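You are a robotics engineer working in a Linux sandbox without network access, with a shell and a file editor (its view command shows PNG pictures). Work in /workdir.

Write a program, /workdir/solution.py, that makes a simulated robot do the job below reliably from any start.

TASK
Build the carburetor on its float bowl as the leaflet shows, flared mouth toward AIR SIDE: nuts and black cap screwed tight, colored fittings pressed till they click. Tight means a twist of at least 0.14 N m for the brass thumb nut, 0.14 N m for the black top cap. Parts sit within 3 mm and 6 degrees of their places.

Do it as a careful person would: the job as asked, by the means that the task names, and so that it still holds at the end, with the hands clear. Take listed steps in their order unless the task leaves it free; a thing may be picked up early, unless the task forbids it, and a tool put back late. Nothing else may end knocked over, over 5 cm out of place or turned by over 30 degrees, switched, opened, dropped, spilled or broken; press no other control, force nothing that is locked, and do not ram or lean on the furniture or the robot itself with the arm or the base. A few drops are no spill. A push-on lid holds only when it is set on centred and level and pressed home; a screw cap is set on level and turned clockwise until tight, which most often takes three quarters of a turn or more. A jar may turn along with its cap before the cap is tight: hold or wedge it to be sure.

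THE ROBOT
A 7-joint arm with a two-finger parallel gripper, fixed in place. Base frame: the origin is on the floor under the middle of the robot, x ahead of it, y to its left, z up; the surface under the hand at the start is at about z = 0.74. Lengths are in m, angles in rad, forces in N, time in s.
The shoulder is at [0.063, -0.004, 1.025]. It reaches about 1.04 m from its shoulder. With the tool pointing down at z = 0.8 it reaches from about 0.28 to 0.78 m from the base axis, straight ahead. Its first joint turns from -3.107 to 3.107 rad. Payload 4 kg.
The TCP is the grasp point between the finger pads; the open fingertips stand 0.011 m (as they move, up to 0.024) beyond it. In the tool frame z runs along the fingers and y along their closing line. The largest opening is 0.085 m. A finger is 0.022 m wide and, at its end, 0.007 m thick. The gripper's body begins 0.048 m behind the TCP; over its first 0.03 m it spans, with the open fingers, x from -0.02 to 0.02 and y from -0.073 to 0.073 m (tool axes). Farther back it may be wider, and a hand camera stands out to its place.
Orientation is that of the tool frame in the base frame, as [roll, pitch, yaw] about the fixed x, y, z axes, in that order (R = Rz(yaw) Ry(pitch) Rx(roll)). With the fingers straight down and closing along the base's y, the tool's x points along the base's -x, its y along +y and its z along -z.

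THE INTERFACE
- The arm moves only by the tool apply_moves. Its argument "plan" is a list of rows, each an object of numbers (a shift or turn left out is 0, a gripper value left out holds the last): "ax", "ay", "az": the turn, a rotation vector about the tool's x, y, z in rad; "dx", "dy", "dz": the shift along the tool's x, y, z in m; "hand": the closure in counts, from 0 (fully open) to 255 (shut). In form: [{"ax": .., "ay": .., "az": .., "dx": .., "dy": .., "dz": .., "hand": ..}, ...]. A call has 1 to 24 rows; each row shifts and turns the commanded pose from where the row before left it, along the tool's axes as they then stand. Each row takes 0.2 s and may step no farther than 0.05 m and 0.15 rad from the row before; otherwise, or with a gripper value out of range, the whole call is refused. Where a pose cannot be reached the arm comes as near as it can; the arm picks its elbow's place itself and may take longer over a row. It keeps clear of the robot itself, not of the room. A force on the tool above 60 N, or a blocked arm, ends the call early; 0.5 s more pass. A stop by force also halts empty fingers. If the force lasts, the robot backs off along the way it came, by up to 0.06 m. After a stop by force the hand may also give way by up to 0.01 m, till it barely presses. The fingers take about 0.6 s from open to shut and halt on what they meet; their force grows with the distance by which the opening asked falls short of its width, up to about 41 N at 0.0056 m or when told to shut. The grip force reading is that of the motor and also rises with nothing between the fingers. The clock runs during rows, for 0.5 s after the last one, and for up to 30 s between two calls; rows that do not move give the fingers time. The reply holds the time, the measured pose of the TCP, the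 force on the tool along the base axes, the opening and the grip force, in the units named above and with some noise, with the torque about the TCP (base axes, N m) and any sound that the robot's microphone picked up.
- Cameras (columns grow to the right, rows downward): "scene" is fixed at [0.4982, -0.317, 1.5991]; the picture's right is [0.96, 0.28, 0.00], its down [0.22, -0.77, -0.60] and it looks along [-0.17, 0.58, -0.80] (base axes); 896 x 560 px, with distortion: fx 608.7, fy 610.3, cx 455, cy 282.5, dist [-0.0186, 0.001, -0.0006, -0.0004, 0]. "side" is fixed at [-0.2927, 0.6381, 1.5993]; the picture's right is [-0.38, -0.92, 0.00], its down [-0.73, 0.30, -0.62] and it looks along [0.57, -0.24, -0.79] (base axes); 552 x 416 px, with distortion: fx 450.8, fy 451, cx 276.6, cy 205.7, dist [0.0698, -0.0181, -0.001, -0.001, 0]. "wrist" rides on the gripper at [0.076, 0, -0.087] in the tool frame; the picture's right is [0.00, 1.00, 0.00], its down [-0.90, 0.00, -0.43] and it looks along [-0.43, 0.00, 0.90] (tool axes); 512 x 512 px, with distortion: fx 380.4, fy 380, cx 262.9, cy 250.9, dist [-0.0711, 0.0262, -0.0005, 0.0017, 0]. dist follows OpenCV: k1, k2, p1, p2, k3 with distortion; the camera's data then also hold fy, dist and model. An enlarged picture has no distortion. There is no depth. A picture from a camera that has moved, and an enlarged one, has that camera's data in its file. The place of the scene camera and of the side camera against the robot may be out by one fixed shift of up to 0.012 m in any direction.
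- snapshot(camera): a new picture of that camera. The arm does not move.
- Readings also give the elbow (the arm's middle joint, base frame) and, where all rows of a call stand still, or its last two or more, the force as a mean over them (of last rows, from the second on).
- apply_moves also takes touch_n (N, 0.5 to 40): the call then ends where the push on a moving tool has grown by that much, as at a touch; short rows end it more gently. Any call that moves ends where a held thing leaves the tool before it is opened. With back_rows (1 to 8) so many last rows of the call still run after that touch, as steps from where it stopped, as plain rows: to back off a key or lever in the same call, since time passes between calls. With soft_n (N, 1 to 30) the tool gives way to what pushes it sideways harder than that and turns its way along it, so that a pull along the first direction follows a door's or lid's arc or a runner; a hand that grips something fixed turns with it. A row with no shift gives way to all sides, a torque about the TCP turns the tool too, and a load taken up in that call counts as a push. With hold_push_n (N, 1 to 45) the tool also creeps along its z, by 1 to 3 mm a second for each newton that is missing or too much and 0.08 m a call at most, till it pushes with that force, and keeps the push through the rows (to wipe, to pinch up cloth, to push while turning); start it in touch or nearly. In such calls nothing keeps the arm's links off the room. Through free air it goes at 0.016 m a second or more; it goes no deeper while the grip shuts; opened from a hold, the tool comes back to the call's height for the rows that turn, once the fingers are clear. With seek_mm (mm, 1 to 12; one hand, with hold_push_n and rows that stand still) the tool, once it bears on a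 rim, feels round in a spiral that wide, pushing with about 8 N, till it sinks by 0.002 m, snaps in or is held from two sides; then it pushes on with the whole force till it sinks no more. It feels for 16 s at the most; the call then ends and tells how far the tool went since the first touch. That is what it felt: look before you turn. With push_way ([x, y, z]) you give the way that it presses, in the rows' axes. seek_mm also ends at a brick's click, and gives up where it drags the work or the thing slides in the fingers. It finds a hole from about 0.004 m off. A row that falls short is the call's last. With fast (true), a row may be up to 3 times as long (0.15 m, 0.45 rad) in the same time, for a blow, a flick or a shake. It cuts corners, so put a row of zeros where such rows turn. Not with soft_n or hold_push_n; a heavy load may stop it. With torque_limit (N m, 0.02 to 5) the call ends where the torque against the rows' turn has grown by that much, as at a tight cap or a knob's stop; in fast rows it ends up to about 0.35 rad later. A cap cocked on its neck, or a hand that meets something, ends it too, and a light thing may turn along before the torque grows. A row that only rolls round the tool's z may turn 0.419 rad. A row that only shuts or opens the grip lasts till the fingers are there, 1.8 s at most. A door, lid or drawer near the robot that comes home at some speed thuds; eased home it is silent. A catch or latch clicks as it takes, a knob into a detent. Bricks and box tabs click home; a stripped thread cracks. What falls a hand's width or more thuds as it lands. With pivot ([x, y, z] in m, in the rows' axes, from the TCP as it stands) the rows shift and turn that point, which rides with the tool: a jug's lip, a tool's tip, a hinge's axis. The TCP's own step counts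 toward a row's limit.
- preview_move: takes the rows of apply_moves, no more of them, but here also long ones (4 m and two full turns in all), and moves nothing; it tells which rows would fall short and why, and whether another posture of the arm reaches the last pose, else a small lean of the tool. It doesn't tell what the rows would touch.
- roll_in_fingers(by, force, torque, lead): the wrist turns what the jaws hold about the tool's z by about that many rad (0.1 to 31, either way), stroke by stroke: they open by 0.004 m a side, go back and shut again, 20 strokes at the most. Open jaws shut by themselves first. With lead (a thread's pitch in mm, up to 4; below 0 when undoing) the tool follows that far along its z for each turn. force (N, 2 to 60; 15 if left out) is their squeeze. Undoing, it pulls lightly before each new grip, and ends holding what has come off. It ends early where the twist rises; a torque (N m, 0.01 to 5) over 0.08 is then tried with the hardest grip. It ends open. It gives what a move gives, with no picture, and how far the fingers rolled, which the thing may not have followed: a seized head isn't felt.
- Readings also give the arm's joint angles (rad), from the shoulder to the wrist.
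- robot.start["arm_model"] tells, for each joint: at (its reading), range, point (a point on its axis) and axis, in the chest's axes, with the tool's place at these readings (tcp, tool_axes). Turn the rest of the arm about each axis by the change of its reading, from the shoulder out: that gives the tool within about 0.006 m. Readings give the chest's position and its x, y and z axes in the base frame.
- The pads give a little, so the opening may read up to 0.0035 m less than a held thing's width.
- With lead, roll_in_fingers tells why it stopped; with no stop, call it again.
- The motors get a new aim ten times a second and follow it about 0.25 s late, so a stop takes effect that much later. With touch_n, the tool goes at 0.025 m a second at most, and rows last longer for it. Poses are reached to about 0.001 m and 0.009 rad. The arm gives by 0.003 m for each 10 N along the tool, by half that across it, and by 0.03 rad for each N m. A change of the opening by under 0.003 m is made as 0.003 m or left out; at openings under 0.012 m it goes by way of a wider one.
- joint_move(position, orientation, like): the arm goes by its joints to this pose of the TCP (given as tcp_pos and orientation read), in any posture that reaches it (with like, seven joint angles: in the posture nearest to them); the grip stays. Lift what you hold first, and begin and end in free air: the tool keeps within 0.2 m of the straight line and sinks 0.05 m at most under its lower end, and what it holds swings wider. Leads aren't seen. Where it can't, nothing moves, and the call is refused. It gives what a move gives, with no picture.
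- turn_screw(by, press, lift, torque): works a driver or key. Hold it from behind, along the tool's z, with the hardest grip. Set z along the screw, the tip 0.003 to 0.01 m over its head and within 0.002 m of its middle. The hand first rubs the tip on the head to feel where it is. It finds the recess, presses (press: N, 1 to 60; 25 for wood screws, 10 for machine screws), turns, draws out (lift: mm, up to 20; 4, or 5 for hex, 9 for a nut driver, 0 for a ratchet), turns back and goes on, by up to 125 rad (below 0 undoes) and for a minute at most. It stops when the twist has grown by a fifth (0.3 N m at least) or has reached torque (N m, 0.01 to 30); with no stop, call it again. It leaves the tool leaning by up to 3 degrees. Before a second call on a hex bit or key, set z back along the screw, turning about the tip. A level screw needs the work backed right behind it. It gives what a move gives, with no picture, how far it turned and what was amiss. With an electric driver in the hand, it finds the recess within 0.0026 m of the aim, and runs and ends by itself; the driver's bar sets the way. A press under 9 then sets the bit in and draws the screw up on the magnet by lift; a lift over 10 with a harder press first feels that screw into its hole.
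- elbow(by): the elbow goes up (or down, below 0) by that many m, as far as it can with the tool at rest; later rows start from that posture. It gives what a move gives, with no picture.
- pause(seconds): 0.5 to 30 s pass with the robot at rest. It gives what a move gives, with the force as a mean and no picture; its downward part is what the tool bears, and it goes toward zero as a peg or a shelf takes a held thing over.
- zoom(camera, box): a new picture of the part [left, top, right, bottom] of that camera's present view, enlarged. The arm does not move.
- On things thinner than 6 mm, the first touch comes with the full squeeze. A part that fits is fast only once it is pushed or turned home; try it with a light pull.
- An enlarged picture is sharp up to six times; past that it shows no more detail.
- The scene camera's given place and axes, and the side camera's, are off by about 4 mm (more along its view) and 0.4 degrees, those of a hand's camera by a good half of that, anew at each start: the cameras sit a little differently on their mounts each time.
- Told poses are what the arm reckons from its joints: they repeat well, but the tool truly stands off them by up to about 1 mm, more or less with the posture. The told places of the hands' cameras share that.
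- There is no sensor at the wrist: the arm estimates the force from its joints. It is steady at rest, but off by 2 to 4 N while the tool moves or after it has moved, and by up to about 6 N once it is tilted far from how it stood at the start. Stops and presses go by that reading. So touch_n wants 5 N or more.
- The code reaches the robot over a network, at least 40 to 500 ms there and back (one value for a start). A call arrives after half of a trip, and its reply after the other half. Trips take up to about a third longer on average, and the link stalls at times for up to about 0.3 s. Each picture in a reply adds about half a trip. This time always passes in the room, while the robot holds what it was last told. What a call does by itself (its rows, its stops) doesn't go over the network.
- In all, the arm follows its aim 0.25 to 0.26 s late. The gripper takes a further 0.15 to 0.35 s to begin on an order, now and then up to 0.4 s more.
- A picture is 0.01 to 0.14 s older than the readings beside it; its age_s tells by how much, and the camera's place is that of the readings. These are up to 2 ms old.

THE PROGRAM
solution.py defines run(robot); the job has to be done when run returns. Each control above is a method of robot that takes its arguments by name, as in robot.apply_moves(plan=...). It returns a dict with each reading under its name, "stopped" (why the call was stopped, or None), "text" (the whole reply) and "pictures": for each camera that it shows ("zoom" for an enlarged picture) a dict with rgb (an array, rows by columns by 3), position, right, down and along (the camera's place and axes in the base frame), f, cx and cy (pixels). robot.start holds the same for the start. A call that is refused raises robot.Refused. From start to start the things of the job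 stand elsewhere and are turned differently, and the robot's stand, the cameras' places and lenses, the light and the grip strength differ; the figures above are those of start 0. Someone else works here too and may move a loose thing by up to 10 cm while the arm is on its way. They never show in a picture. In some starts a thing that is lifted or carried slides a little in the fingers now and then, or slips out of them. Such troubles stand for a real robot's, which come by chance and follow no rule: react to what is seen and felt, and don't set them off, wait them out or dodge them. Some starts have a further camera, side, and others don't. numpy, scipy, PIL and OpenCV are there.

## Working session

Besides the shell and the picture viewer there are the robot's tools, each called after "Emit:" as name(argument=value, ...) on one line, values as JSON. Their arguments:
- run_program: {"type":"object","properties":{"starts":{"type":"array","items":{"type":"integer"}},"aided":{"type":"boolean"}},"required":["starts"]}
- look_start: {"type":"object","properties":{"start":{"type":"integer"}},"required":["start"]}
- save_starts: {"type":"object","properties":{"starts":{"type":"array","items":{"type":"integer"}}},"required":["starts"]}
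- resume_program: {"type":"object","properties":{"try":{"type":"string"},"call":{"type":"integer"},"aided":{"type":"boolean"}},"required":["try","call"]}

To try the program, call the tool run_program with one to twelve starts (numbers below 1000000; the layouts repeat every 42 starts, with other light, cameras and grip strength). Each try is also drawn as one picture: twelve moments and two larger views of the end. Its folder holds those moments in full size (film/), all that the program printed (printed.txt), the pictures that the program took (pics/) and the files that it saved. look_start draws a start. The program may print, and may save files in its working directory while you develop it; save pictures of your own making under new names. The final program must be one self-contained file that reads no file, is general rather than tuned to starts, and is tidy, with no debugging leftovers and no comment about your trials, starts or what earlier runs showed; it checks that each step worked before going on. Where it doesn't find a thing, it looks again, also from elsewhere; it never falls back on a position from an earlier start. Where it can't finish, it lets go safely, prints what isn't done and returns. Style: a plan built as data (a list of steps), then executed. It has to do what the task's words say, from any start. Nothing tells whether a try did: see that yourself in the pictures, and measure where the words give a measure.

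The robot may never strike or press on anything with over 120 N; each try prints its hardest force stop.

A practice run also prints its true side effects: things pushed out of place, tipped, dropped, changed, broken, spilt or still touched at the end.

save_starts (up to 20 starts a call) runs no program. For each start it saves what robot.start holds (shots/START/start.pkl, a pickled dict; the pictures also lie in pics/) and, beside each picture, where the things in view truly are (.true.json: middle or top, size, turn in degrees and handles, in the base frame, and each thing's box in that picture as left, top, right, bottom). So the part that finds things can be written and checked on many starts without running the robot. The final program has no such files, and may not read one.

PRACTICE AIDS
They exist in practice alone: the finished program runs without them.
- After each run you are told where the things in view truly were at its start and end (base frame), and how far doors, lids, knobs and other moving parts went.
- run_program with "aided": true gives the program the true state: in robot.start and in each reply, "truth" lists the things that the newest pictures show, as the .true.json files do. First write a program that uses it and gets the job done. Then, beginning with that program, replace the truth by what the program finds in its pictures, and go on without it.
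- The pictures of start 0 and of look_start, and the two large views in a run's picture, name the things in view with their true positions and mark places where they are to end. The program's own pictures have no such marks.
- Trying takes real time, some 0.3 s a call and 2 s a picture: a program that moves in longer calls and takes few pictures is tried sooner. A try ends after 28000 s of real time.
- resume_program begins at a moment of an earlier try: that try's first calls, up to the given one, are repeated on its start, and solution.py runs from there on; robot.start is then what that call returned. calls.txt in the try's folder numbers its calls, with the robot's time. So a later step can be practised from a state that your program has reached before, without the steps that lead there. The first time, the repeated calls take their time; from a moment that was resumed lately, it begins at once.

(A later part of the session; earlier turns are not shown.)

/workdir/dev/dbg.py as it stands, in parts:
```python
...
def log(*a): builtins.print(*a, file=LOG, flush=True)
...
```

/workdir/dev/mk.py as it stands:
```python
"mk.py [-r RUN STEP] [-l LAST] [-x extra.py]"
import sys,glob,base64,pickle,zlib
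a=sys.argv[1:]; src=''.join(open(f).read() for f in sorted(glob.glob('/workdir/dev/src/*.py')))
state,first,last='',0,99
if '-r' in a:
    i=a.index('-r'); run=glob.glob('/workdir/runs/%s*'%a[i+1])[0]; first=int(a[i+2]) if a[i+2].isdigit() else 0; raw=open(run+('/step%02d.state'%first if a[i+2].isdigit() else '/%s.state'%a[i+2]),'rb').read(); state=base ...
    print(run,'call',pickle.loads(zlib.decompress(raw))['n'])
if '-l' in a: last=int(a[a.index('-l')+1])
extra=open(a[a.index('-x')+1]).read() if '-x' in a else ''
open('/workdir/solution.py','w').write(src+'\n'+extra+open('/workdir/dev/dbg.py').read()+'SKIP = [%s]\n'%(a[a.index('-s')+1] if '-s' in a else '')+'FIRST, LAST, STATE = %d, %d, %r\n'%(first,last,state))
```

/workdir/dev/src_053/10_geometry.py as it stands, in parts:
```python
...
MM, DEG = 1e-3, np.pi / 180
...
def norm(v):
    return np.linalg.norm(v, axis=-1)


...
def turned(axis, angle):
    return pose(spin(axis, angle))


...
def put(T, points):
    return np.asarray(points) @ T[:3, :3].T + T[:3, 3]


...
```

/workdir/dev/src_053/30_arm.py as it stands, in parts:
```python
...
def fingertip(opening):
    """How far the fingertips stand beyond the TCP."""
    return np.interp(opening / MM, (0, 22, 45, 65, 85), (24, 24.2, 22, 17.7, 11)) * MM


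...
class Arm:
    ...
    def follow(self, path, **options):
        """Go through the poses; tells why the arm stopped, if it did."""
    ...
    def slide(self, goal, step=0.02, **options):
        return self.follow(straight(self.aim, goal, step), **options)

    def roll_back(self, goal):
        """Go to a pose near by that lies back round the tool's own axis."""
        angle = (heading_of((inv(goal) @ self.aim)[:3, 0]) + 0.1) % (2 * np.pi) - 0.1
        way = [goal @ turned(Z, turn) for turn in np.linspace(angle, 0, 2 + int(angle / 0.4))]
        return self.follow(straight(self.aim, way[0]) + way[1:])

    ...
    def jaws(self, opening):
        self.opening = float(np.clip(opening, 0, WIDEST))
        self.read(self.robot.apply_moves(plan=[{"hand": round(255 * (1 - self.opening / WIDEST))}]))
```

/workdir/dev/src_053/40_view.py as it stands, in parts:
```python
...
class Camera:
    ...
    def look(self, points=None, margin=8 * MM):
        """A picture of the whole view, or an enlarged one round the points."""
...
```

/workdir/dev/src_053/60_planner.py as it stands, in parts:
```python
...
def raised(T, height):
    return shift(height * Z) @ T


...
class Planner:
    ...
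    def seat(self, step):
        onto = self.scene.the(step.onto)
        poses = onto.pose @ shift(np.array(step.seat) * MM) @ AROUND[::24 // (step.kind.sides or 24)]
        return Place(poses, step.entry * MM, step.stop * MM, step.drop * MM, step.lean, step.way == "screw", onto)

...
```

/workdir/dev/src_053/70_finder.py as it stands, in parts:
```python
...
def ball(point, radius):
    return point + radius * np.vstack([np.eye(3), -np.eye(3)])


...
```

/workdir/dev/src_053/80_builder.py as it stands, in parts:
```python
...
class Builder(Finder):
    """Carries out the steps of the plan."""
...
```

View /workdir/dev/b.png

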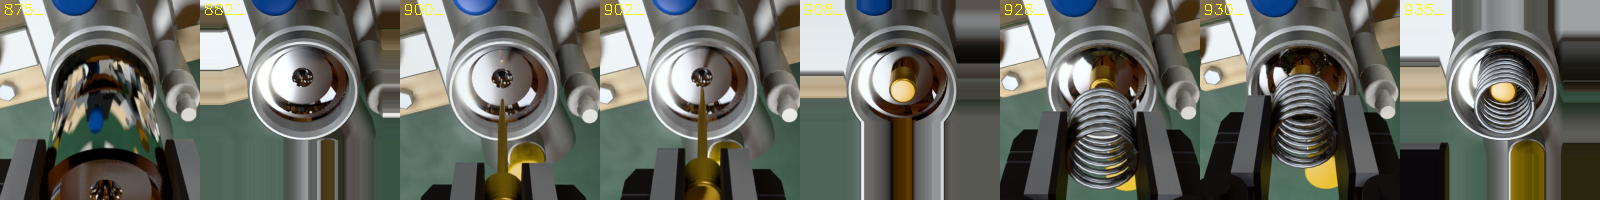

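```bash
cd /workdir; for f in $(grep -l bearing runs/*/log.txt); do echo "## $f"; awk '/^== /{s=$2} (s==4||s==5) && /^# (twist|bearing|borne|truth)/' $f | awk '/^# twist/{t=t" "$3; next} {if(t){print "  tw"t; t=""}; print "  "$0}' | cut -c1-170 | grep -v borne; done 2>&1 | head -150
```

```text
## runs/040_start45/log.txt
  tw 0.25 0.16 0.19
  # truth brass thumb nut [-63.7  -0. ] z [60, 90] tilt 0 yaw 130 bowl -45
  # bearing [-3.2 -4.6 22.6] 16.10 [0.3 1.4 1.4]
  # bearing [-3.3 -2.9 22.2] 15.50 [-0.3  0.2  1.2]
  # truth brass thumb nut [-63.7  -0. ] z [60, 90] tilt 0 yaw 123 bowl -45
  tw 0.07 0.13 0.19 0.14 0.21 0.09 0.21 0.29
  # truth brass thumb nut [-63.7  -0. ] z [60, 90] tilt 0 yaw 123 bowl -45
  # truth brass thumb nut [65.  -1.1] z [60, 90] tilt 0 yaw 95 bowl -45
  # bearing [-5.1 -5.  22.8] 15.20 [-0.1 -0.2  1.5]
  # bearing [-5.7 -6.4 23.3] 15.50 [-1.1  0.5  1.5]
  # truth brass thumb nut [-63.7  -0. ] z [60, 90] tilt 0 yaw 123 bowl -45
  # truth brass thumb nut [65.  -1.1] z [60, 90] tilt 0 yaw 93 bowl -45
## runs/040_start46/log.txt
  tw 0.18 0.15 0.21 0.16
  # truth brass thumb nut [-65.1  -0. ] z [60, 90] tilt 0 yaw -66 bowl -45
  # bearing [-1.4 -1.3 24.3] 14.40 [1.3 2.9 1.8]
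  # bearing [-0.9 -3.3 23.2] 10.10 [0.5 1.6 2. ]
  # truth brass thumb nut [-65.1  -0. ] z [60, 90] tilt 0 yaw -80 bowl -45
  tw 0.21 0.10 0.11 0.26 0.21 0.07 0.10 -0.02 0.19 0.06 0.16 0.04 0.13 0.04 -0.11 0.06 0.26 0.12 0.02 0.18 0.21 0.13 0.22
  # truth brass thumb nut [62.8 -1.5] z [60, 90] tilt 0 yaw -83 bowl -45
  # truth brass thumb nut [-65.1  -0. ] z [60, 90] tilt 0 yaw -80 bowl -45
  # bearing [-3.4 -3.5 24.5] 15.60 [0.5 1.3 1.9]
  # bearing [-4.  -4.  22.9] 16.10 [0.4 0.6 1.6]
  # truth brass thumb nut [62.8 -1.5] z [60, 90] tilt 0 yaw -91 bowl -45
  # truth brass thumb nut [-65.1  -0. ] z [60, 90] tilt 0 yaw -80 bowl -45
## runs/040_start51/log.txt
  tw 0.10 0.28 0.21 0.18
  # truth brass thumb nut [-63.6   0.1] z [60, 90] tilt 0 yaw 93 bowl -45
  # bearing [-2.1 -4.1 22.8] 15.50 [0.7 0.9 1.4]
  # bearing [-1.8 -2.7 22.3] 15.20 [0.1 1.4 1.5]
  # truth brass thumb nut [-63.6   0.1] z [60, 90] tilt 0 yaw 86 bowl -45
  tw 0.18 0.25 0.13 0.11 0.29 0.28 0.26
  # truth brass thumb nut [64.4 -0.1] z [60, 90] tilt 0 yaw -62 bowl -45
  # truth brass thumb nut [-63.6   0.1] z [60, 90] tilt 0 yaw 86 bowl -45
  # bearing [-2.4 -1.3 26.5] 14.10 [1.2 2.4 1. ]
  # bearing [-1.4 -1.  26.4] 15.50 [0.6 1.3 1.5]
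  # truth brass thumb nut [64.4 -0.1] z [60, 90] tilt 0 yaw -70 bowl -45
  # truth brass thumb nut [-63.6   0.1] z [60, 90] tilt 0 yaw 86 bowl -45
## runs/040_start57/log.txt
  tw 0.17 0.12 0.07 0.04 0.20 0.13 0.25 0.24
  # truth brass thumb nut [-64.2  -0. ] z [60, 90] tilt 0 yaw -74 bowl -45
  # truth brass thumb nut [-150.7   53.4] z [0, 22] tilt 90 yaw 180 bowl -45
  # bearing [-3.1 -4.5 26. ] 17.10 [0.7 1.9 0.8]
  # bearing [-3.3 -4.7 24.7] 15.60 [-0.8  0.2  1. ]
  # truth brass thumb nut [-64.2  -0. ] z [60, 90] tilt 0 yaw -82 bowl -45
  # truth brass thumb nut [-150.7   53.4] z [0, 22] tilt 90 yaw 180 bowl -45
  tw 0.05 0.19 0.22 0.28
  # truth brass thumb nut [-64.2  -0. ] z [60, 90] tilt 0 yaw -82 bowl -45
  # truth brass thumb nut [63.   0.4] z [60, 90] tilt 0 yaw -68 bowl -45
  # bearing [-1.6 -6.1 22.8] 9.10 [ 0.2 -0.8  1.1]
  # bearing [-3.5 -7.  23.3] 16.00 [-0.5  0.5  0.9]
  # truth brass thumb nut [-64.2  -0. ] z [60, 90] tilt 0 yaw -82 bowl -45
  # truth brass thumb nut [63.   0.4] z [60, 90] tilt 0 yaw -78 bowl -45
## runs/040_start58/log.txt
  tw 0.23 0.17 0.20
  # truth brass thumb nut [-63.3  -0.3] z [60, 90] tilt 0 yaw -83 bowl -45
  # bearing [-4.5 -4.7 28.2] 15.20 [0.9 1.1 0.3]
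  # bearing [-3.9 -4.8 23.3] 15.50 [0.6 1.6 0.3]
  # truth brass thumb nut [-63.3  -0.3] z [60, 90] tilt 0 yaw -95 bowl -45
  tw 0.10 0.04 0.04 0.06 0.17 0.17 0.12 0.13 0.15 0.13 0.11 0.16 0.20 0.20
  # truth brass thumb nut [-63.3  -0.3] z [60, 90] tilt 0 yaw -95 bowl -45
  # truth brass thumb nut [64.7  1.1] z [60, 90] tilt 0 yaw -87 bowl -45
  # bearing [-4.8 -4.3 26.3] 15.50 [0.2 0.1 0.3]
  # bearing [-4.5 -3.5 28.2] 15.50 [-0.4  1.7  0.4]
  # truth brass thumb nut [-63.3  -0.3] z [60, 90] tilt 0 yaw -95 bowl -45
  # truth brass thumb nut [64.7  1.1] z [60, 90] tilt 0 yaw -91 bowl -45
## runs/040_start64/log.txt
  tw 0.12 -0.14 -0.19 0.10 0.33 -0.05 -0.03 0.25 0.19 0.11 0.14 0.00 0.08 0.04 0.08 0.18 0.21 0.13 0.18
  # truth brass thumb nut [-63.9   0.1] z [60, 90] tilt 0 yaw 100 bowl -45
  # truth brass thumb nut [-190.5    3. ] z [0, 22] tilt 90 yaw 135 bowl -45
  # bearing [-3.7 -4.8 24.8] 15.60 [-0.6  0.5  0.8]
  # bearing [-4.9 -4.9 25.5] 15.20 [-0.   0.8  0.8]
  # truth brass thumb nut [-63.9   0.1] z [60, 90] tilt 0 yaw 90 bowl -45
  # truth brass thumb nut [-190.5    3. ] z [0, 22] tilt 90 yaw 135 bowl -45
  tw 0.17 0.10 0.26 0.21
  # truth brass thumb nut [-63.9   0.1] z [60, 90] tilt 0 yaw 90 bowl -45
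  # truth brass thumb nut [64.1 -0. ] z [60, 90] tilt 0 yaw 96 bowl -45
  # bearing [-5.7 -3.5 23.5] 15.20 [0.6 0.9 0.8]
  # bearing [-5.4 -5.9 24.8] 15.20 [-0.4  0.8  1. ]
  # truth brass thumb nut [-63.9   0.1] z [60, 90] tilt 0 yaw 90 bowl -45
  # truth brass thumb nut [64.1 -0. ] z [60, 90] tilt 0 yaw 91 bowl -45
## runs/040_start65/log.txt
  tw 0.35 0.16 0.19
  # truth brass thumb nut [-63.5  -0.7] z [60, 90] tilt 0 yaw -77 bowl -45
  # bearing [-1.9 -3.4 25.2] 16.00 [0.2 0.5 1.2]
  # bearing [-1.  -2.8 25.5] 16.00 [0.  1.  1.3]
  # truth brass thumb nut [-63.5  -0.7] z [60, 90] tilt 0 yaw -80 bowl -45
  tw -0.04 -0.00 0.01 0.18 0.18 0.09 0.16
  # truth brass thumb nut [63.8 -0.9] z [60, 90] tilt 0 yaw -91 bowl -45
  # truth brass thumb nut [-63.5  -0.7] z [60, 90] tilt 0 yaw -80 bowl -45
  # bearing [-2.  -2.  24.4] 15.60 [-0.1  0.8  1.4]
  # bearing [-2.9 -1.1 26.6] 16.00 [0.6 0.5 1.2]
  # truth brass thumb nut [63.8 -0.9] z [60, 90] tilt 0 yaw -94 bowl -45
  # truth brass thumb nut [-63.5  -0.7] z [60, 90] tilt 0 yaw -80 bowl -45
## runs/041_start45/log.txt
  tw 0.12 0.21 0.22 0.24 0.24 0.16
  # truth brass thumb nut [-63.7   0. ] z [60, 90] tilt 0 yaw 130 bowl -45
  # bearing [-3.7 -2.7 22.8] 15.50 [0.1 0.9 1.5]
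  # bearing [-4.9 -4.5 22.1] 15.20 [0.3 0.9 1.4]
  # truth brass thumb nut [-63.7   0. ] z [60, 90] tilt 0 yaw 123 bowl -45
  tw 0.24 0.09 0.23 0.15 0.12 0.23
  # truth brass thumb nut [-63.7   0. ] z [60, 90] tilt 0 yaw 123 bowl -45
  # truth brass thumb nut [65. -1.] z [60, 90] tilt 0 yaw -91 bowl -45
  # bearing [-4.1 -3.2 21.9] 15.20 [-0.2  0.3  1.7]
  # bearing [-3.7 -2.3 23.8] 15.50 [0.1 1.3 1.7]
  # truth brass thumb nut [-63.7   0. ] z [60, 90] tilt 0 yaw 123 bowl -45
  # truth brass thumb nut [65. -1.] z [60, 90] tilt 0 yaw -97 bowl -45
## runs/041_start46/log.txt
  tw 0.06 -0.06 0.08 0.01 0.18 0.03 0.11 0.06 0.08 0.14 0.11 0.03 0.13 -0.03 0.32 0.18 0.13 0.26
  # truth brass thumb nut [-65.1   0.1] z [60, 90] tilt 0 yaw -66 bowl -45
  # bearing [-1.7 -4.8 24.8] 16.10 [-0.5  1.1  1.8]
  # bearing [-1.7 -1.7 32.1] 15.60 [0.9 2.6 1.8]
  # truth brass thumb nut [-65.1   0.1] z [60, 90] tilt 0 yaw -75 bowl -45
  tw -0.05 0.11 0.11 0.23 0.10 0.14 0.17 0.06 0.02 0.08 0.06 0.20 0.32 0.02 0.30
  # truth brass thumb nut [62.9 -1.5] z [60, 90] tilt 0 yaw -75 bowl -45
  # truth brass thumb nut [-65.1   0.1] z [60, 90] tilt 0 yaw -75 bowl -45
  # bearing [-5.8 -5.8 26. ] 15.60 [-0.3  1.1  1.9]
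  # bearing [-2.8 -5.4 24.8] 15.60 [0.5 1.  1.9]
  # truth brass thumb nut [62.9 -1.5] z [60, 90] tilt 0 yaw -81 bowl -45
  # truth brass thumb nut [-65.1   0.1] z [60, 90] tilt 0 yaw -75 bowl -45
## runs/044_start40/log.txt
  tw 0.14 0.28 0.20 0.29 0.31 0.37
  # truth brass thumb nut [-63.9   0.5] z [60, 90] tilt 0 yaw 101 bowl -45
  # bearing [-1.2 -4.8 23.1] 15.30 [0.3 0.1 1.1]
  # bearing [-2.7 -4.2 22.1] 15.30 [0.1 0.5 1.1]
  # truth brass thumb nut [-63.9   0.5] z [60, 90] tilt 0 yaw 97 bowl -45
  tw 0.05 0.07 0.08 0.29 0.14 0.26
  # truth brass thumb nut [-63.9   0.5] z [60, 90] tilt 0 yaw 97 bowl -45
  # truth brass thumb nut [64.8  0.1] z [60, 90] tilt 0 yaw 120 bowl -45
  # bearing [-3.  -5.  24.2] 15.60 [-0.1 -0.   1. ]
  # bearing [-3.6 -4.4 23.3] 16.00 [-0.   0.2  0.9]
  # truth brass thumb nut [-63.9   0.5] z [60, 90] tilt 0 yaw 97 bowl -45
  # truth brass thumb nut [64.8  0.1] z [60, 90] tilt 0 yaw 115 bowl -45
## runs/046_start128/log.txt
  tw 0.21 0.30 0.20 0.19 0.11 0.26
  # truth brass thumb nut [-62.7  -0.9] z [60, 90] tilt 0 yaw -120 bowl -45
  # truth brass thumb nut [-131.3   32.4] z [0, 22] tilt 90 yaw -121 bowl -45
  # bearing [-3.6 -2.4 25.9] 15.70 [-0.6  0.9  1.5]
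  # bearing [-2.6 -3.4 24.5] 15.70 [0.1 0.8 1.6]
  # truth brass thumb nut [-62.7  -0.9] z [60, 90] tilt 0 yaw -126 bowl -45
  # truth brass thumb nut [-131.3   32.4] z [0, 22] tilt 90 yaw -121 bowl -45
  tw 0.13 0.17 0.11 0.18 0.25 0.12
  # truth brass thumb nut [-62.7  -0.9] z [60, 90] tilt 0 yaw -126 bowl -45
  # truth brass thumb nut [65.3 -0.3] z [60, 90] tilt 0 yaw -78 bowl -45
  # bearing [-2.2 -1.3 24.7] 15.70 [0.5 0.8 1.5]
  # bearing [-2.7 -3.4 22.2] 15.10 [0.4 0.1 1.4]
  # truth brass thumb nut [-62.7  -0.9] z [60, 90] tilt 0 yaw -126 bowl -45
  # truth brass thumb nut [65.3 -0.3] z [60, 90] tilt 0 yaw -82 bowl -45
## runs/046_start136/log.txt
```

```bash
cd /workdir; ls -la dev/exp; for r in 033 034 035 036 037 038 039; do echo "#### $r $(ls -d runs/${r}_*)"; grep -E '^#' runs/${r}_*/log.txt | cut -c1-150 | tail -32; done | head -190
```

```text
total 92
drwxr-xr-x 2 agent agent 4096 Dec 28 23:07 .
drwxr-xr-x 9 agent agent 4096 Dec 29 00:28 ..
-rw-r--r-- 1 agent agent 3877 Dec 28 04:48 data1.py
-rw-r--r-- 1 agent agent 2821 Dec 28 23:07 drop.py
-rw-r--r-- 1 agent agent 1704 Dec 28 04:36 grip1.py
-rw-r--r-- 1 agent agent  954 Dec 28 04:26 model1.py
-rw-r--r-- 1 agent agent 1481 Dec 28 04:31 model2.py
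-rw-r--r-- 1 agent agent 1328 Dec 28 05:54 mv1.py
-rw-r--r-- 1 agent agent 1327 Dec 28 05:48 nut1.py
-rw-r--r-- 1 agent agent 1515 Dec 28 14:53 nut10.py
-rw-r--r-- 1 agent agent  451 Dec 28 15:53 nut11.py
-rw-r--r-- 1 agent agent 1781 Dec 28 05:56 nut2.py
-rw-r--r-- 1 agent agent 1404 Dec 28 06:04 nut3.py
-rw-r--r-- 1 agent agent 1780 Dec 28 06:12 nut4.py
-rw-r--r-- 1 agent agent 1727 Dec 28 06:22 nut5.py
-rw-r--r-- 1 agent agent 1525 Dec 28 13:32 nut6.py
-rw-r--r-- 1 agent agent 1648 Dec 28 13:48 nut7.py
-rw-r--r-- 1 agent agent 2266 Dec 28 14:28 nut8.py
-rw-r--r-- 1 agent agent 1949 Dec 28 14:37 nut9.py
-rw-r--r-- 1 agent agent  600 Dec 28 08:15 rel1.py
-rw-r--r-- 1 agent agent  370 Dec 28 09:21 sq1.py
-rw-r--r-- 1 agent agent 1014 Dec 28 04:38 step1.py
-rw-r--r-- 1 agent agent 1911 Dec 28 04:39 step2.py
#### 033 runs/033_start42
# nut first [(0.8, -109.0, 0)] hand [ 0.4  3.2 43. ] yaw -135.9
# twist 0.34 [ 85. 111.  82.  55.  59.  61.]
# nut 0 [(0.8, -107.0, 0)] hand [-0.4  6.6 40.5] yaw -126.4
# twist 0.25 [113. 167. 136. 106. 118. 118.]
# nut 1 [(0.8, -105.0, 0)] hand [-2.   4.8 40.9] yaw -116.6
# twist 0.00 [ 89. 148. 186. 127. 141. 154.]
# nut 2 [(0.8, -103.0, 0)] hand [-1.7  3.5 40.6] yaw -111.4
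# twist 0.45 [142. 169. 163. 102. 111. 126.]
# nut 3 [(0.8, -100.0, 0)] hand [-3.4 -1.4 39.7] yaw -106.2
# twist 0.51 [150. 150. 181.  92. 117. 120.]
# nut 4 [(0.8, -99.0, 0)] hand [-2.9 -1.7 41.2] yaw -105.7
# twist 2.76 [240. 337. 311.   8.  19.  34.]
# nut 5 [(0.8, -25.0, 0)] hand [-6.  -9.8 39.6] yaw -99.7
# twist 0.30 [ 74. 160. 193.  98. 113. 125.]
# nut 6 [(0.8, -1.0, 0)] hand [-1.5  3.1 45.1] yaw -113.0
# twist 0.83 [147. 174. 200.  85.  86. 101.]
# nut 7 [(0.8, -13.0, 0)] hand [-4.   0.2 40.7] yaw -111.4
# nut 0.15 [(0.8, -60.0, 0)] hand [-5.  -2.3 46.3] yaw -162.7
# nut 0.2 [(0.8, -75.0, 0)] hand [-1.1 -0.2 85.4] yaw -143.2
# nut 0.3 [(0.8, -90.0, 0)] hand [ 0.3  0.2 41.6] yaw 121.1
# nut 0.5 [(0.8, -91.0, 0)] hand [ 0.5  0.2 41. ] yaw 104.6
#### 034 runs/034_start42
# nut first [(0.8, -109.0, 0)] hand [ 0.6  2.6 43.9] yaw -135.9
# twist 0.24 [18. 38. 77. 16. 25. 20.]
# nut 0 [(0.8, -104.0, 0)] hand [-2.2  3.9 42.9] yaw -117.7
# twist 0.16 [ 95. 113. 154. 117. 118.  79.]
# nut 1 [(0.8, -102.0, 0)] hand [-1.4  5.6 39.9] yaw -121.1
# twist 0.04 [118. 122. 149. 112. 131. 134.]
# nut 2 [(0.8, -102.0, 0)] hand [-2.3  2.6 39.5] yaw -110.2
# twist 0.19 [106. 160. 150. 106. 111. 141.]
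# nut 3 [(0.8, -101.0, 0)] hand [-3.5 -1.7 40.5] yaw -105.8
# twist 0.24 [100. 146. 113.  85.  92. 110.]
# nut 4 [(0.8, -98.0, 0)] hand [-4.4 -1.7 42.2] yaw -107.3
# twist 0.57 [134. 160. 183. 108. 104.  94.]
# nut 5 [(0.8, -92.0, 0)] hand [-3.9  0.2 40.7] yaw -109.7
# twist 0.52 [130. 182. 178. 107. 112. 115.]
# nut 6 [(0.8, -87.0, 0)] hand [-3.2  0.7 40.9] yaw -108.7
# twist 0.50 [150. 152. 193. 106. 112. 126.]
# nut 7 [(0.8, -89.0, 0)] hand [-3.  -1.8 40.1] yaw -105.5
# twist 0.48 [121. 178. 132.  88.  98. 100.]
# nut 8 [(0.8, -88.0, 0)] hand [-4.2 -1.5 42.4] yaw -107.8
# twist 0.58 [122. 188. 190.  96. 109. 120.]
# nut 9 [(0.8, -85.0, 0)] hand [-3.3 -0.9 41. ] yaw -107.0
# nut 0.15 [(0.8, -83.0, 0)] hand [-2.7 -4.9 84.7] yaw -133.8
# nut 0.2 [(0.8, -89.0, 0)] hand [ 0.5  0.3 40. ] yaw 127.1
# nut 0.3 [(0.8, -89.0, 0)] hand [-0.   0.8 41.1] yaw 123.0
# nut 0.5 [(0.8, -90.0, 0)] hand [ 0.7  0.  41.7] yaw 122.0
#### 035 runs/035_start42
# twist 0.27 [ -4.  -5.   4. -23. -31. -32.]
# nut  [(0.8, -90.0, 0)] hand [-0.3 -1.  39.8] yaw 98.5
# twist 0.15 [  6.  -8.  -3. -18. -18. -15.]
# nut  [(0.8, -90.0, 0)] hand [ 0.9  0.1 41.4] yaw 98.7
# twist 0.02 [-8.  5.  2. -4.  1. -4.]
# nut  [(0.8, -90.0, 0)] hand [-0.3 -0.5 40.6] yaw 98.9
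# twist 0.19 [  0. -13.   4. -16. -21. -28.]
# nut  [(0.8, -90.0, 0)] hand [ 0.4 -0.4 40.7] yaw 98.7
# twist 0.10 [  3.   1.   2.  -8.  -6. -10.]
# nut  [(0.8, -91.0, 0)] hand [-0.3 -0.1 41. ] yaw 98.8
# twist -0.09 [-39. -14.  -8.  -8. -12. -15.]
# nut  [(0.8, -91.0, 0)] hand [ 0.5 -0.5 40.9] yaw 98.8
# twist 0.20 [ 13.  -5.  -7. -14. -24. -22.]
# nut  [(0.8, -91.0, 0)] hand [-0.9  1.6 41.9] yaw 144.8
# twist 0.03 [ 1. -6.  0. -4. -2. -7.]
# nut  [(0.8, -92.0, 0)] hand [ 0.  -0.8 41.2] yaw 98.4
# twist 0.18 [  4.   2.   0. -15. -16. -18.]
# nut  [(0.8, -92.0, 0)] hand [ 0.4 -0.1 40.7] yaw 99.0
# twist 0.13 [12.  7.  5. -4. -6. -5.]
# nut  [(0.8, -92.0, 0)] hand [-1.1  1.3 41.6] yaw 145.1
# twist 0.18 [ 13.   1.  11. -11. -11.  -6.]
# nut  [(0.8, -92.0, 0)] hand [-0.3 -0.8 40.9] yaw 99.0
# twist 0.25 [ 17.  14.   3. -14. -12. -15.]
# nut  [(0.8, -92.0, 0)] hand [-1.6  1.  41.3] yaw 148.4
# twist 0.19 [ 12.   2.  -2. -13. -17. -15.]
# nut  [(0.8, -92.0, 0)] hand [ 0.6 -0.1 40.9] yaw 98.9
# twist 0.19 [  8.   5.  -3. -15. -17. -15.]
# nut  [(0.8, -92.0, 0)] hand [ 0.2  0.4 41.2] yaw 102.3
# nut 0.15 [(0.8, -93.0, 0)] hand [ 0.6  0.  41.2] yaw 123.3
# nut 0.2 [(0.8, -93.0, 0)] hand [ 1.2 -0.2 41.3] yaw 124.5
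# nut 0.3 [(0.8, -93.0, 0)] hand [ 0.5  0.4 41.3] yaw 124.7
# nut 0.5 [(0.8, -93.0, 0)] hand [ 0.7  0.4 41.3] yaw 124.2
#### 036 runs/036_start46
# nut [(0.8, -79.0)] [ 0.4 -1.  41.7]
# twist 0.06 [-11.   5.  15.  -2.  -3.  -5.]
# nut [(0.8, -79.0)] [ 0.4 -0.5 41.3]
# twist 0.06 [10. 16. -4. -5.  7.  1.]
# nut [(0.8, -80.0)] [ 0.5  0.  40.8]
# twist 0.10 [ -3.   8.   0.  -3. -20.  -3.]
# nut [(0.8, -80.0)] [ 0.4 -0.3 41.1]
# twist -0.09 [  4. -24. -24.  -9.  -2.  -7.]
# nut [(0.8, -80.0)] [ 0.6  0.  41.3]
# twist -0.10 [-14. -18. -23.  -9.  -2. -13.]
# nut [(0.8, -80.0)] [ 0.6 -0.6 41.2]
# twist 0.19 [ -4.   0.  -3. -18. -24. -23.]
# nut [(0.8, -80.0)] [ 0.8 -0.5 41.2]
# twist 0.09 [12.  8. 14.  2.  1.  3.]
# nut [(0.8, -80.0)] [ 0.1  0.3 40.7]
# twist -0.07 [  9. -23. -13.  -7.  -8.   8.]
# nut [(0.8, -80.0)] [ 0.7  0.3 40.8]
# twist 0.05 [ -4.  -2. -16.  -9. -12. -16.]
# nut [(0.8, -80.0)] [ 0.6  0.1 40.9]
# twist -0.03 [-7. -4. -3.  4. -9. -1.]
# nut [(0.8, -80.0)] [ 0.2 -0.2 40.9]
# twist 0.04 [10. 12. -4. 14. -3. -6.]
# nut [(0.8, -80.0)] [-0.  -0.4 40.7]
# profile 1 14 -5 0 2 2 3 -5 -11 -4 -10 -12 -21 -16 -18 -12 -11 -12 -13 -1 -4 -18 -8 -10 -13 -9 -19 -19 -15 -8 -8 -24 -24 -17 -15 -5 -7 -4 -2 2 9 4 3 
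# profile 1 45 53 45 24 27 24 21 35 3 34 42 28 48 56 24 55 24 32 57 54 17 25 33 53 33 47 32 35 43 23.0 37 57 25 45 53 33 64 38 64 43 46 43 62 25 45 59
# profile 1 22.1 22.1 22.1 22.1 22.1 21.6 21.6 21.6 21.6 21.6 21.6 21.6 21.6 21.6 21.6 21.6 22.1 22.1 22.1 22.1 22.1 22.1 22.1 22.1 22.1 22.1 22.1 22.
# nut [(0.8, -81.0)] [ 0.5  0.  41.7]
# profile 0 -23 -22 -26 -23 -12 1 -4 -9 2 -4 -14 -15 -13 -10 -22 -22 -22 -6 -2 -1 6 3 -6 -9 -26
# profile 0 28 25 27 24 21.1 24 26 23 26 22.6 25 28 25 4 7 27 24 26 23 26 28 37 33 36 4
# profile 0 29 29 29 29 29 29 29 29 29 29 29 29 29 29 29 29 29 29 29 29 29 29 29 29 29
# nut [(0.8, -81.0)] [-0.1 -0.2 40.7]
# pull [ -4.5  -7.8 -12.5 -13.7 -13.3 -13.7 -13.6 -13.8] 2.0
#### 037 runs/037_start46
# nut [(0.8, -68.0, 0)] [-1.1 -0.3 41.3]
# home 338
# push 0 side [2.6 2.9 3.8 5.  5.6 6.9 7.6] pull [-0.3  0.3  3.   5.5  7.8 11.1 12.8] w 22.1
# push 2 side [-3.5 -3.  -3.2 -3.1 -3.  -3.  -2.8] pull [-0.7  4.1  7.8 12.5 14.2 15.  15.6] w 22.1
# push 4 side [-4.6 -4.9 -3.8 -2.9 -3.5 -3.2 -3. ] pull [-1.8 -1.1  2.4  5.1  9.6 11.9 15.5] w 22.1
# push 6 side [-8.8 -7.5 -7.5 -6.7 -6.2 -4.6 -4.4] pull [-3.  -0.5  1.4  4.2  5.   9.5 10.5] w 22.1
# push 8 side [-9.1 -9.5 -8.5 -7.7 -6.6 -6.1 -5.6] pull [-4.4 -3.7 -0.6  2.2  5.1  6.2  7.8] w 22.1
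# nut [(0.8, -68.0, 0)] [-0.5  0.1 45.7]
# top 6 drag [-1.2 -2.2 -3.4 -4.7 -5.2 -5.9] press [-12.2 -12.4 -12.5 -12.2 -12.3 -12. ] w 14.9
# top 12 drag [-0.5 -1.7 -2.4 -3.7 -4.6 -6.7] press [-21.2 -20.3 -20.4 -20.2 -20.2 -20.3] w 14.4
# nut [(0.8, -68.0, 0)] [-5.8  2.4 59.1]
#### 038 runs/038_start46
# nut first [(0.8, -68.0, 0)] [-0.3 -1.  42.2]
# nut pinch [(0.8, -68.0, 0)] [-1.2  0.1 42.3]
# nut pinch [(0.8, -69.0, 0)] [-1.  -0.4 41.9]
# nut pinch [(0.8, -69.0, 0)] [-0.6 -0.3 42.4]
# nut pinch [(0.8, -69.0, 0)] [-0.7 -0.5 42. ]
# nut pinch [(0.8, -69.0, 0)] [-0.7  0.  42.2]
# nut pinch [(0.8, -69.0, 0)] [-0.9 -0.6 42.3]
# nut pinch [(0.8, -69.0, 0)] [-1.4 -0.6 41.8]
# nut pinch [(0.8, -69.0, 0)] [-1.6  0.2 41.9]
# top 25 12.0 [-2.8 -2.3 21.6] [-0.9  2.1  1.8] [ -2.8 -10.2  23. ] 0.00 w 17.3
# nut top [(0.8, -77.0, 0)] [-1.6  0.1 59.3]
# top 25 12.0 [-2.8 -5.4 22.1] [-1.   1.   1.5] [-0.9 -8.4 24.2] -0.10 w 17.3
# nut top [(0.8, -78.0, 0)] [-1.4  0.  59. ]
# top 25 12.0 [-1.9 -3.7 21.3] [-0.9  1.   1.3] [ -1.3 -10.2  22.2] 0.05 w 17.5
# nut top [(0.8, -79.0, 0)] [-1.6  0.1 57.8]
# top 45 28.0 [ -5.9 -11.1  47.1] [0.4 0.5 1.8] [ -8.2 -19.8  44.5] 0.13 w 25.7
# nut top [(0.8, -84.0, 0)] [-0.2 -0.8 57.7]
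# top 45 24.0 [-4.3 -6.6 41. ] [-0.3  1.7  1.4] [ -4.4 -20.5  41.2] 0.27 w 19.2
# nut top [(0.8, -87.0, 0)] [-0.1 -0.5 57.6]
# top 45 24.0 [-4.8 -8.4 41.3] [0.2 0.8 1.7] [-2.6 -1.5  2.6] -0.06 w 25.7
# nut top [(0.8, -89.0, 0)] [ 3.2  1.6 68.6]
# top 45 24.0 [-4.9 -7.8 41.8] [0.7 1.3 1.3] [ 2.  -3.3 17.6] 0.04 w 26.4
# nut top [(0.8, -89.0, 0)] [ 0.3 -0.1 57.1]
# top drag [ 2.1  0.6 -1.3 -4.7 -5.5 -6.1 -6.8 -6.7 -6.8 -6.2] press [-14.  -13.8 -13.3 -12.7 -12.  -12.  -11.5 -11.6 -11.4 -12. ]
#### 039 runs/039_start46
# gaps [8, 8, 8, 8, 9] [-68.0]
# side 8 3.0 fx [-0.3  2.3  3.5  4.   3.7  3.5  0.5] fy [ 7.8  6.8  6.1  6.1  5.8  7.  -0.1] [-68.0]
# side 12 4.5 fx [-0.2  4.   5.2  5.7  6.1  6.3  0.7] fy [10.5 10.7  9.   8.3  8.2  8.8 -1.7] [-68.0]
# side 16 7.5 fx [1.6 5.3 7.9 8.8 9.3 9.2 1.6] fy [16.5 16.3 15.2 13.6 13.9 13.2 -0.2] [-68.0]
# side 20 9.0 fx [0.2 4.8 7.7 8.7 9.6 9.7 1.3] fy [19.3 19.5 18.3 17.7 17.  16.4 -0.7] [-68.0]
# side 25 12.0 fx [ 0.4  4.3  8.4 10.6 10.9 11.5  0.3] fy [23.9 23.9 23.9 23.1 20.1 20.3 -0.8] [-68.0]
# side 30 15.0 fx [ 0.7  5.3  8.8 12.3 13.6 14.1  1.1] fy [28.7 30.9 30.1 29.3 28.5 26.8 -0.8] [-68.0]
# side 36 30.0 fx [ 0.4  4.8  8.4 11.6 13.3 15.5  2.2] fy [33.3 33.5 33.4 32.9 32.1 31.4 -1.6] [-68.0]
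# side 42 30.0 fx [ 0.4  4.8  9.5 11.8 13.4 15.1  1.6] fy [34.2 34.1 33.7 33.2 32.4 32.1 -0.2] [-69.0]
```

```bash
cd /workdir; cat dev/exp/nut10.py; cat dev/exp/nut11.py; ls runs/040_start46/*.state | tr '\n' ' '; for d in runs/04[0236]_*; do [ -f $d/log.txt ] && awk -v d=$d '/^== /{s=$2} s==4 && /torque_limit/ {match($0,/ g=[0-9]+/); a[n++]=substr($0,RSTART+3,RLENGTH-3)} END{t=0; for(i in a)t+=a[i]; if(n) printf "%s:%.0f ", substr(d,6), t/n}' $d/log.txt; done
```

```text
def nutz(b, part, seat):
    aim = b.arm.aim; v = b.camera.look(put(seat, ball(.02 * Z, .03))); b.arm.aim = aim
    t = [t for t in TAP.truth if t['name'].split()[-1] == part.kind.name.split()[-1] and norm(np.array(t['centre'][:2]) - seat[:2, 3]) < .01]
    return [x['yaw'] for x in t]

def experiment(self):
    arm, part, seat, start, arc = self.arm, self.held, self.seat_, self.start_, self.arc_
    mid = start @ turned(Z, 45 * DEG); R = mid[:3, :3]
    mid = raised(mid, 15 * MM + fingertip(WIDEST) - (mid - seat)[2, 3])
    arm.slide(start @ turned(Z, 45 * DEG)); arm.slide(raised(mid, 30 * MM)); arm.jaws(WIDEST)
    at = lambda x, push: mid @ shift(np.array([x, -31.5 - push, 0]) * MM)
    sp = Space(self.scene, part); log('# gaps', [round(sp.gap(at(x, 0), hand_shape(WIDEST), .02) / MM) for x in (-14, -7, 0, 7, 14)], nutz(self, part, seat))
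    arm.slide(raised(at(7, -4), 30 * MM)); arm.slide(at(7, -4), 5 * MM)
    for want in (8, 12, 16, 20, 25, 30, 36, 42):
        arm.slide(at(7, -4)); arm.follow([arm.aim] * 3); f0 = arm.force; push = 0; F = lambda: (arm.force - f0) @ R
        while push < 30 and F()[1] < want - 2:
            push += 1.5; arm.follow([at(7, push)] * 3)
        f = [F()]
        for x in (3, -1, -5, -8, -11):
            arm.follow([at(x + 2, push)] + [at(x, push)] * 3); f.append(F())
        arm.slide(at(-11, -4), 3 * MM); arm.follow([arm.aim] * 3); f.append(F())
        log('# side', want, push, 'fx', np.array(f)[:, 0], 'fy', np.array(f)[:, 1], nutz(self, part, seat))
_lt = Builder.let_twist
def let_twist(self):
    r = _lt(self); part = self.held; aim = self.arm.aim; seat = self.seat_
    self.camera.look(put(seat, ball(.02 * Z, .03))); self.arm.aim = aim
    t = [t for t in TAP.truth if t['name'].split()[-1] == part.kind.name.split()[-1] and norm(np.array(t['centre'][:2]) - seat[:2, 3]) < .01]
    log('# nut', [(x['foot_top_z'][0], x['yaw']) for x in t], '%.2f' % r)
    return r
Builder.let_twist = let_twist
runs/040_start46/line1006.state runs/040_start46/line1033.state runs/040_start46/line1057.state runs/040_start46/line1141.state runs/040_start46/line1165.state runs/040_start46/line128.state runs/040_start46/line162.state runs/040_start46/line192.state runs/040_start46/line218.state runs/040_start46/line405.state runs/040_start46/line431.state runs/040_start46/line57.state runs/040_start46/line805.state runs/040_start46/line836.state runs/040_start46/line860.state runs/040_start46/line87.state runs/040_start46/line886.state runs/040_start46/line921.state runs/040_start46/line953.state runs/040_start46/line979.state runs/040_start46/step00.state runs/040_start46/step01.state runs/040_start46/step02.state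 runs/040_start46/step03.state runs/040_start46/step04.state runs/040_start46/step05.state runs/040_start46/step06.state runs/040_start46/step07.state runs/040_start46/step08.state runs/040_start46/step09.state runs/040_start46/step10.state runs/040_start46/step11.state runs/040_start46/step12.state runs/040_start46/step13.state 040_start45:33 040_start46:25 040_start49:41 040_start51:31 040_start52:37 040_start53:42 040_start54:38 040_start57:26 040_start58:30 040_start59:45 040_start64:33 040_start65:34 046_start120:41 046_start124:38 046_start126:40 046_start127:38 046_start128:35 046_start129:48 046_start130:38 046_start131:48 046_start133:40 046_start136:34 
```

```bash
cd /workdir; cat > dev/exp/nut12.py <<'E'
def nutz(b, part, seat):
    aim = b.arm.aim; v = b.camera.look(put(seat, ball(.02 * Z, .03))); b.arm.aim = aim
    t = [t for t in TAP.truth if t['name'].split()[-1] == part.kind.name.split()[-1] and norm(np.array(t['centre'][:2]) - seat[:2, 3]) < .01]
    return [x['yaw'] for x in t]
def bear_round(self, seat, start, arc):
    arm, opening = self.arm, 15 * MM
    top = raised(start, self.held.kind.shape.top + fingertip(opening) - (start - seat)[2, 3])
    log('# arc', arc / DEG, nutz(self, self.held, seat))
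    for n, want in enumerate([12] * 4 + [22] * 12 + [30] * 12):
        arm.slide(raised(arm.aim, (top - arm.aim)[2, 3] + 6 * MM), 10 * MM)
        arm.aim = arm.tool
        arm.jaws(opening)
        arm.roll_back(raised(top, 4 * MM))
        idle = arm.force[2]
        for depth in range(4, 24, 2):
            if arm.force[2] - idle < want:
                arm.follow([raised(top, -depth * MM)] * 2)
        on, off = [], []
        for angle in (15 + 5 * (n % 4), 4, 4, 4, 4):
            arm.follow([arm.aim @ turned(Z, angle * DEG * k / 4) for k in (1, 2, 3, 4)]); on.append(arm.torque[2])
        F, w = arm.force - (0, 0, idle), arm.width
        arm.slide(raised(arm.aim, (top - arm.aim)[2, 3] + 6 * MM), 10 * MM)
        for angle in (3, 3, 3, 3):
            arm.follow([arm.aim @ turned(Z, angle * DEG)]); off.append(arm.torque[2])
        log('# bear', want, '%.2f' % (np.mean(on) - np.mean(off)), np.array(on) * 100, np.array(off) * 100, F, '%.1f' % (w / MM), nutz(self, self.held, seat))
    arm.slide(raised(arm.aim, (top - arm.aim)[2, 3] + 6 * MM), 10 * MM)
Builder.bear_round = bear_round
E
python3 dev/mk.py -r 040_start46 4 -l 4 -x dev/exp/nut12.py
```

```text
/workdir/runs/040_start46 call 170
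```

Emit:
resume_program(try="040_start46", call=170, aided=true)

```text
start 46: the program ran to its end; ended at 1396 s after 808 calls; force stops 0; side effects: none; picture: runs/054_start46/film.png
truly, at the start (base frame, m): black float middle [0.41, 0.265, 0.752], turned 121.0 degrees; black float middle [0.084, 0.661, 0.752], turned 119.0 degrees; green bowl gasket middle [0.106, 0.502, 0.755], turned -45.0 degrees; carburetor body middle [0.29, 0.398, 0.779], turned 114.0 degrees; throttle slide middle [0.477, 0.24, 0.769], turned 73.0 degrees; brass jet needle middle [0.588, 0.262, 0.778], turned -45.0 degrees; slide spring middle [0.326, 0.228, 0.752], turned 92.0 degrees; brass thumb nut middle [0.287, 0.65, 0.751], turned 24.0 degrees; brass thumb nut middle [0.471, 0.494, 0.751], turned -60.0 degrees; black top cap middle [0.769, 0.182, 0.758], turned -29.0 degrees; red cable boot middle [0.585, 0.301, 0.748], turned -70.0 degrees; blue choke plunger middle [0.623, 0.066, 0.748], turned -101.0 degrees; yellow vent cap middle [0.672, 0.177, 0.773], turned -45.0 degrees; white fuel inlet middle [0.714, 0.134, 0.779], turned -45.0 degrees
truly, at the end (base frame, m): black float middle [0.482, 0.367, 0.776], turned 135.0 degrees; black float middle [0.053, 0.607, 0.752], turned 127.0 degrees; green bowl gasket middle [0.47, 0.378, 0.793], turned 135.0 degrees; carburetor body middle [0.293, 0.392, 0.779], turned 115.0 degrees; throttle slide middle [0.477, 0.24, 0.769], turned 73.0 degrees; brass jet needle middle [0.588, 0.262, 0.778], turned -45.0 degrees; slide spring middle [0.326, 0.228, 0.752], turned 92.0 degrees; brass thumb nut middle [0.287, 0.65, 0.751], turned 24.0 degrees; brass thumb nut middle [0.425, 0.424, 0.815],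 turned -77.0 degrees; black top cap middle [0.769, 0.182, 0.758], turned -29.0 degrees; red cable boot middle [0.585, 0.301, 0.748], turned -70.0 degrees; blue choke plunger middle [0.623, 0.066, 0.748], turned -101.0 degrees; yellow vent cap middle [0.672, 0.177, 0.773], turned -45.0 degrees; white fuel inlet middle [0.714, 0.134, 0.779], turned -45.0 degrees; carburetor leaflet middle [0.49, 0.713, 0.873], turned -36.0 degrees; tip-up leaflet middle [0.796, 0.365, 0.873], turned 135.0 degrees
Done: first float on its pin
Done: second float on its pin
Done: gasket over the studs
Done: body over the studs
Done: first thumb nut
```

```bash
cd /workdir; d=$(ls -d runs/054*); grep -E '^# twist' $d/log.txt | awk '{printf "%s ", $3; t+=$3; n++} END{print "mean", t/n}'; grep -E '^# (bear|arc)' $d/log.txt | cut -c1-150; grep -E '^# bear' $d/log.txt | awk '{t[$3]+=$4; n[$3]++} END{for(k in t) print k, t[k]/n[k]}'
```

```text
0.21 0.22 0.14 0.13 0.17 0.10 0.03 0.25 0.23 mean 0.164444
# arc 85.0 [-77.0]
# bear 12 0.17 [  9.   2. -17.   0.   0.] [-13. -19. -29. -13.] [ 1.6 -6.2 14.8] 15.6 [-77.0]
# bear 12 0.10 [ 8. -1.  5. 16.  4.] [  3.   3.  -2. -19.] [-0.4 -3.3 12.9] 15.6 [-77.0]
# bear 12 0.28 [-13.   3.  17.   8.  10.] [-32.  -2. -29. -28.] [ 1.3 -5.  12.5] 15.6 [-77.0]
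# bear 12 0.20 [14.  0.  5. 12.  3.] [-14. -16. -18.  -3.] [ 2.  -7.6 13.5] 15.6 [-77.0]
# bear 22 0.05 [ -9. -11.  11.  -8.   1.] [-17.  -9.   7. -14.] [ 4.9 -7.1 23.2] 16.1 [-77.0]
# bear 22 0.05 [ -9. -15. -14.  -2.   3.] [ -1.  -3. -23. -21.] [ 0.6 -1.   2.1] 15.1 [-77.0]
# bear 22 0.07 [ -4.  -9. -15.  -3.  -3.] [-32. -12.  -6.  -4.] [ 0.5 -1.5  0.6] 14.9 [-77.0]
# bear 22 0.11 [10. 12. 10. -1. 15.] [ 5. -6. -6. -1.] [ 1.7 -7.1 22.6] 16.3 [-77.0]
# bear 22 0.13 [ 0.  0. -8.  3. 24.] [-14.  -6. -14.  -2.] [ 3.  -5.9 26.5] 13.2 [-77.0]
# bear 22 0.10 [ 8.  6. 13.  1.  5.] [ -6. -12.  -7.  10.] [ 3.4 -5.  24.3] 15.1 [-77.0]
# bear 22 0.05 [ 24.  16.   1. -16.  -8.] [-7.  3.  2. -6.] [-0.8 -0.2  1.1] 14.9 [-77.0]
# bear 22 0.18 [18. 13. 20. -2.  5.] [-17.   3.  -8.  -7.] [ 2.9 -9.9 26.6] 16.1 [-77.0]
# bear 22 0.03 [ -2.  -3. -17.   3.   7.] [  2.  -7. -11.  -7.] [ 3.2 -4.  23.3] 15.1 [-77.0]
# bear 22 0.16 [22.  2. 16.  7. 12.] [-14.   8.  -7.  -5.] [  3.5 -10.1  26. ] 16.1 [-77.0]
# bear 22 0.30 [14.  8. 29. 15. 19.] [ -9. -18. -14. -10.] [ 2.5 -8.8 21.3] 15.6 [-77.0]
# bear 22 0.10 [ 9. 17. -4. -3. -4.] [ -9.  -9.   2. -13.] [  2.8 -11.1  25.5] 16.1 [-77.0]
# bear 30 0.46 [ 1.  3. 31. 24. 31.] [-27. -32. -33. -20.] [ 4.5 -8.3 33.1] 15.6 [-77.0]
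# bear 30 0.03 [ 15.  -9.  -7.  -4. -18.] [-29.  -4.  -1.   2.] [-0.6 -0.5  1. ] 14.9 [-77.0]
# bear 30 0.12 [-11. -11.   9.  14.   3.] [-14. -11. -10. -10.] [ 0.9 -9.5 29.2] 17.5 [-77.0]
# bear 30 0.27 [13. 12. 17. 19. 12.] [ -7. -35.  -6.  -1.] [  1.1 -11.   32.8] 16.3 [-77.0]
# bear 30 -0.04 [-24. -16.  -9. -22.  -1.] [-33.  10. -13.  -6.] [ 0.6 -1.   3.4] 14.4 [-77.0]
# bear 30 0.03 [-17. -15. -16.  -4.  -4.] [-22. -14.  -2. -19.] [-1.3 -0.5  2.9] 15.1 [-77.0]
# bear 30 -0.00 [-11. -15. -16. -11.  12.] [ -5. -11.  -1. -14.] [-0.5 -1.7  4. ] 15.1 [-77.0]
# bear 30 0.29 [ 1. 15. 32. 23. 19.] [-10. -16.  -8. -12.] [  2.8 -11.9  30.9] 16.1 [-77.0]
# bear 30 0.28 [ 0.  4. 25. 13. 26.] [-12. -27. -13.  -6.] [ 3.6 -8.3 31.4] 15.6 [-77.0]
# bear 30 0.04 [  7.   9. -26.  -9. -14.] [  6. -29. -10. -10.] [-0.8 -1.3  1.3] 15.1 [-77.0]
# bear 30 0.22 [20.  3. 12. 16. 13.] [-12.  -2.  -3. -20.] [  2.7 -15.3  32.1] 17.3 [-77.0]
# bear 30 0.08 [  0.  -5. -30.   9.   0.] [-12.  -5. -19. -15.] [-0.3 -3.   3.3] 15.6 [-77.0]
12 0.1875
22 0.110833
30 0.148333
```

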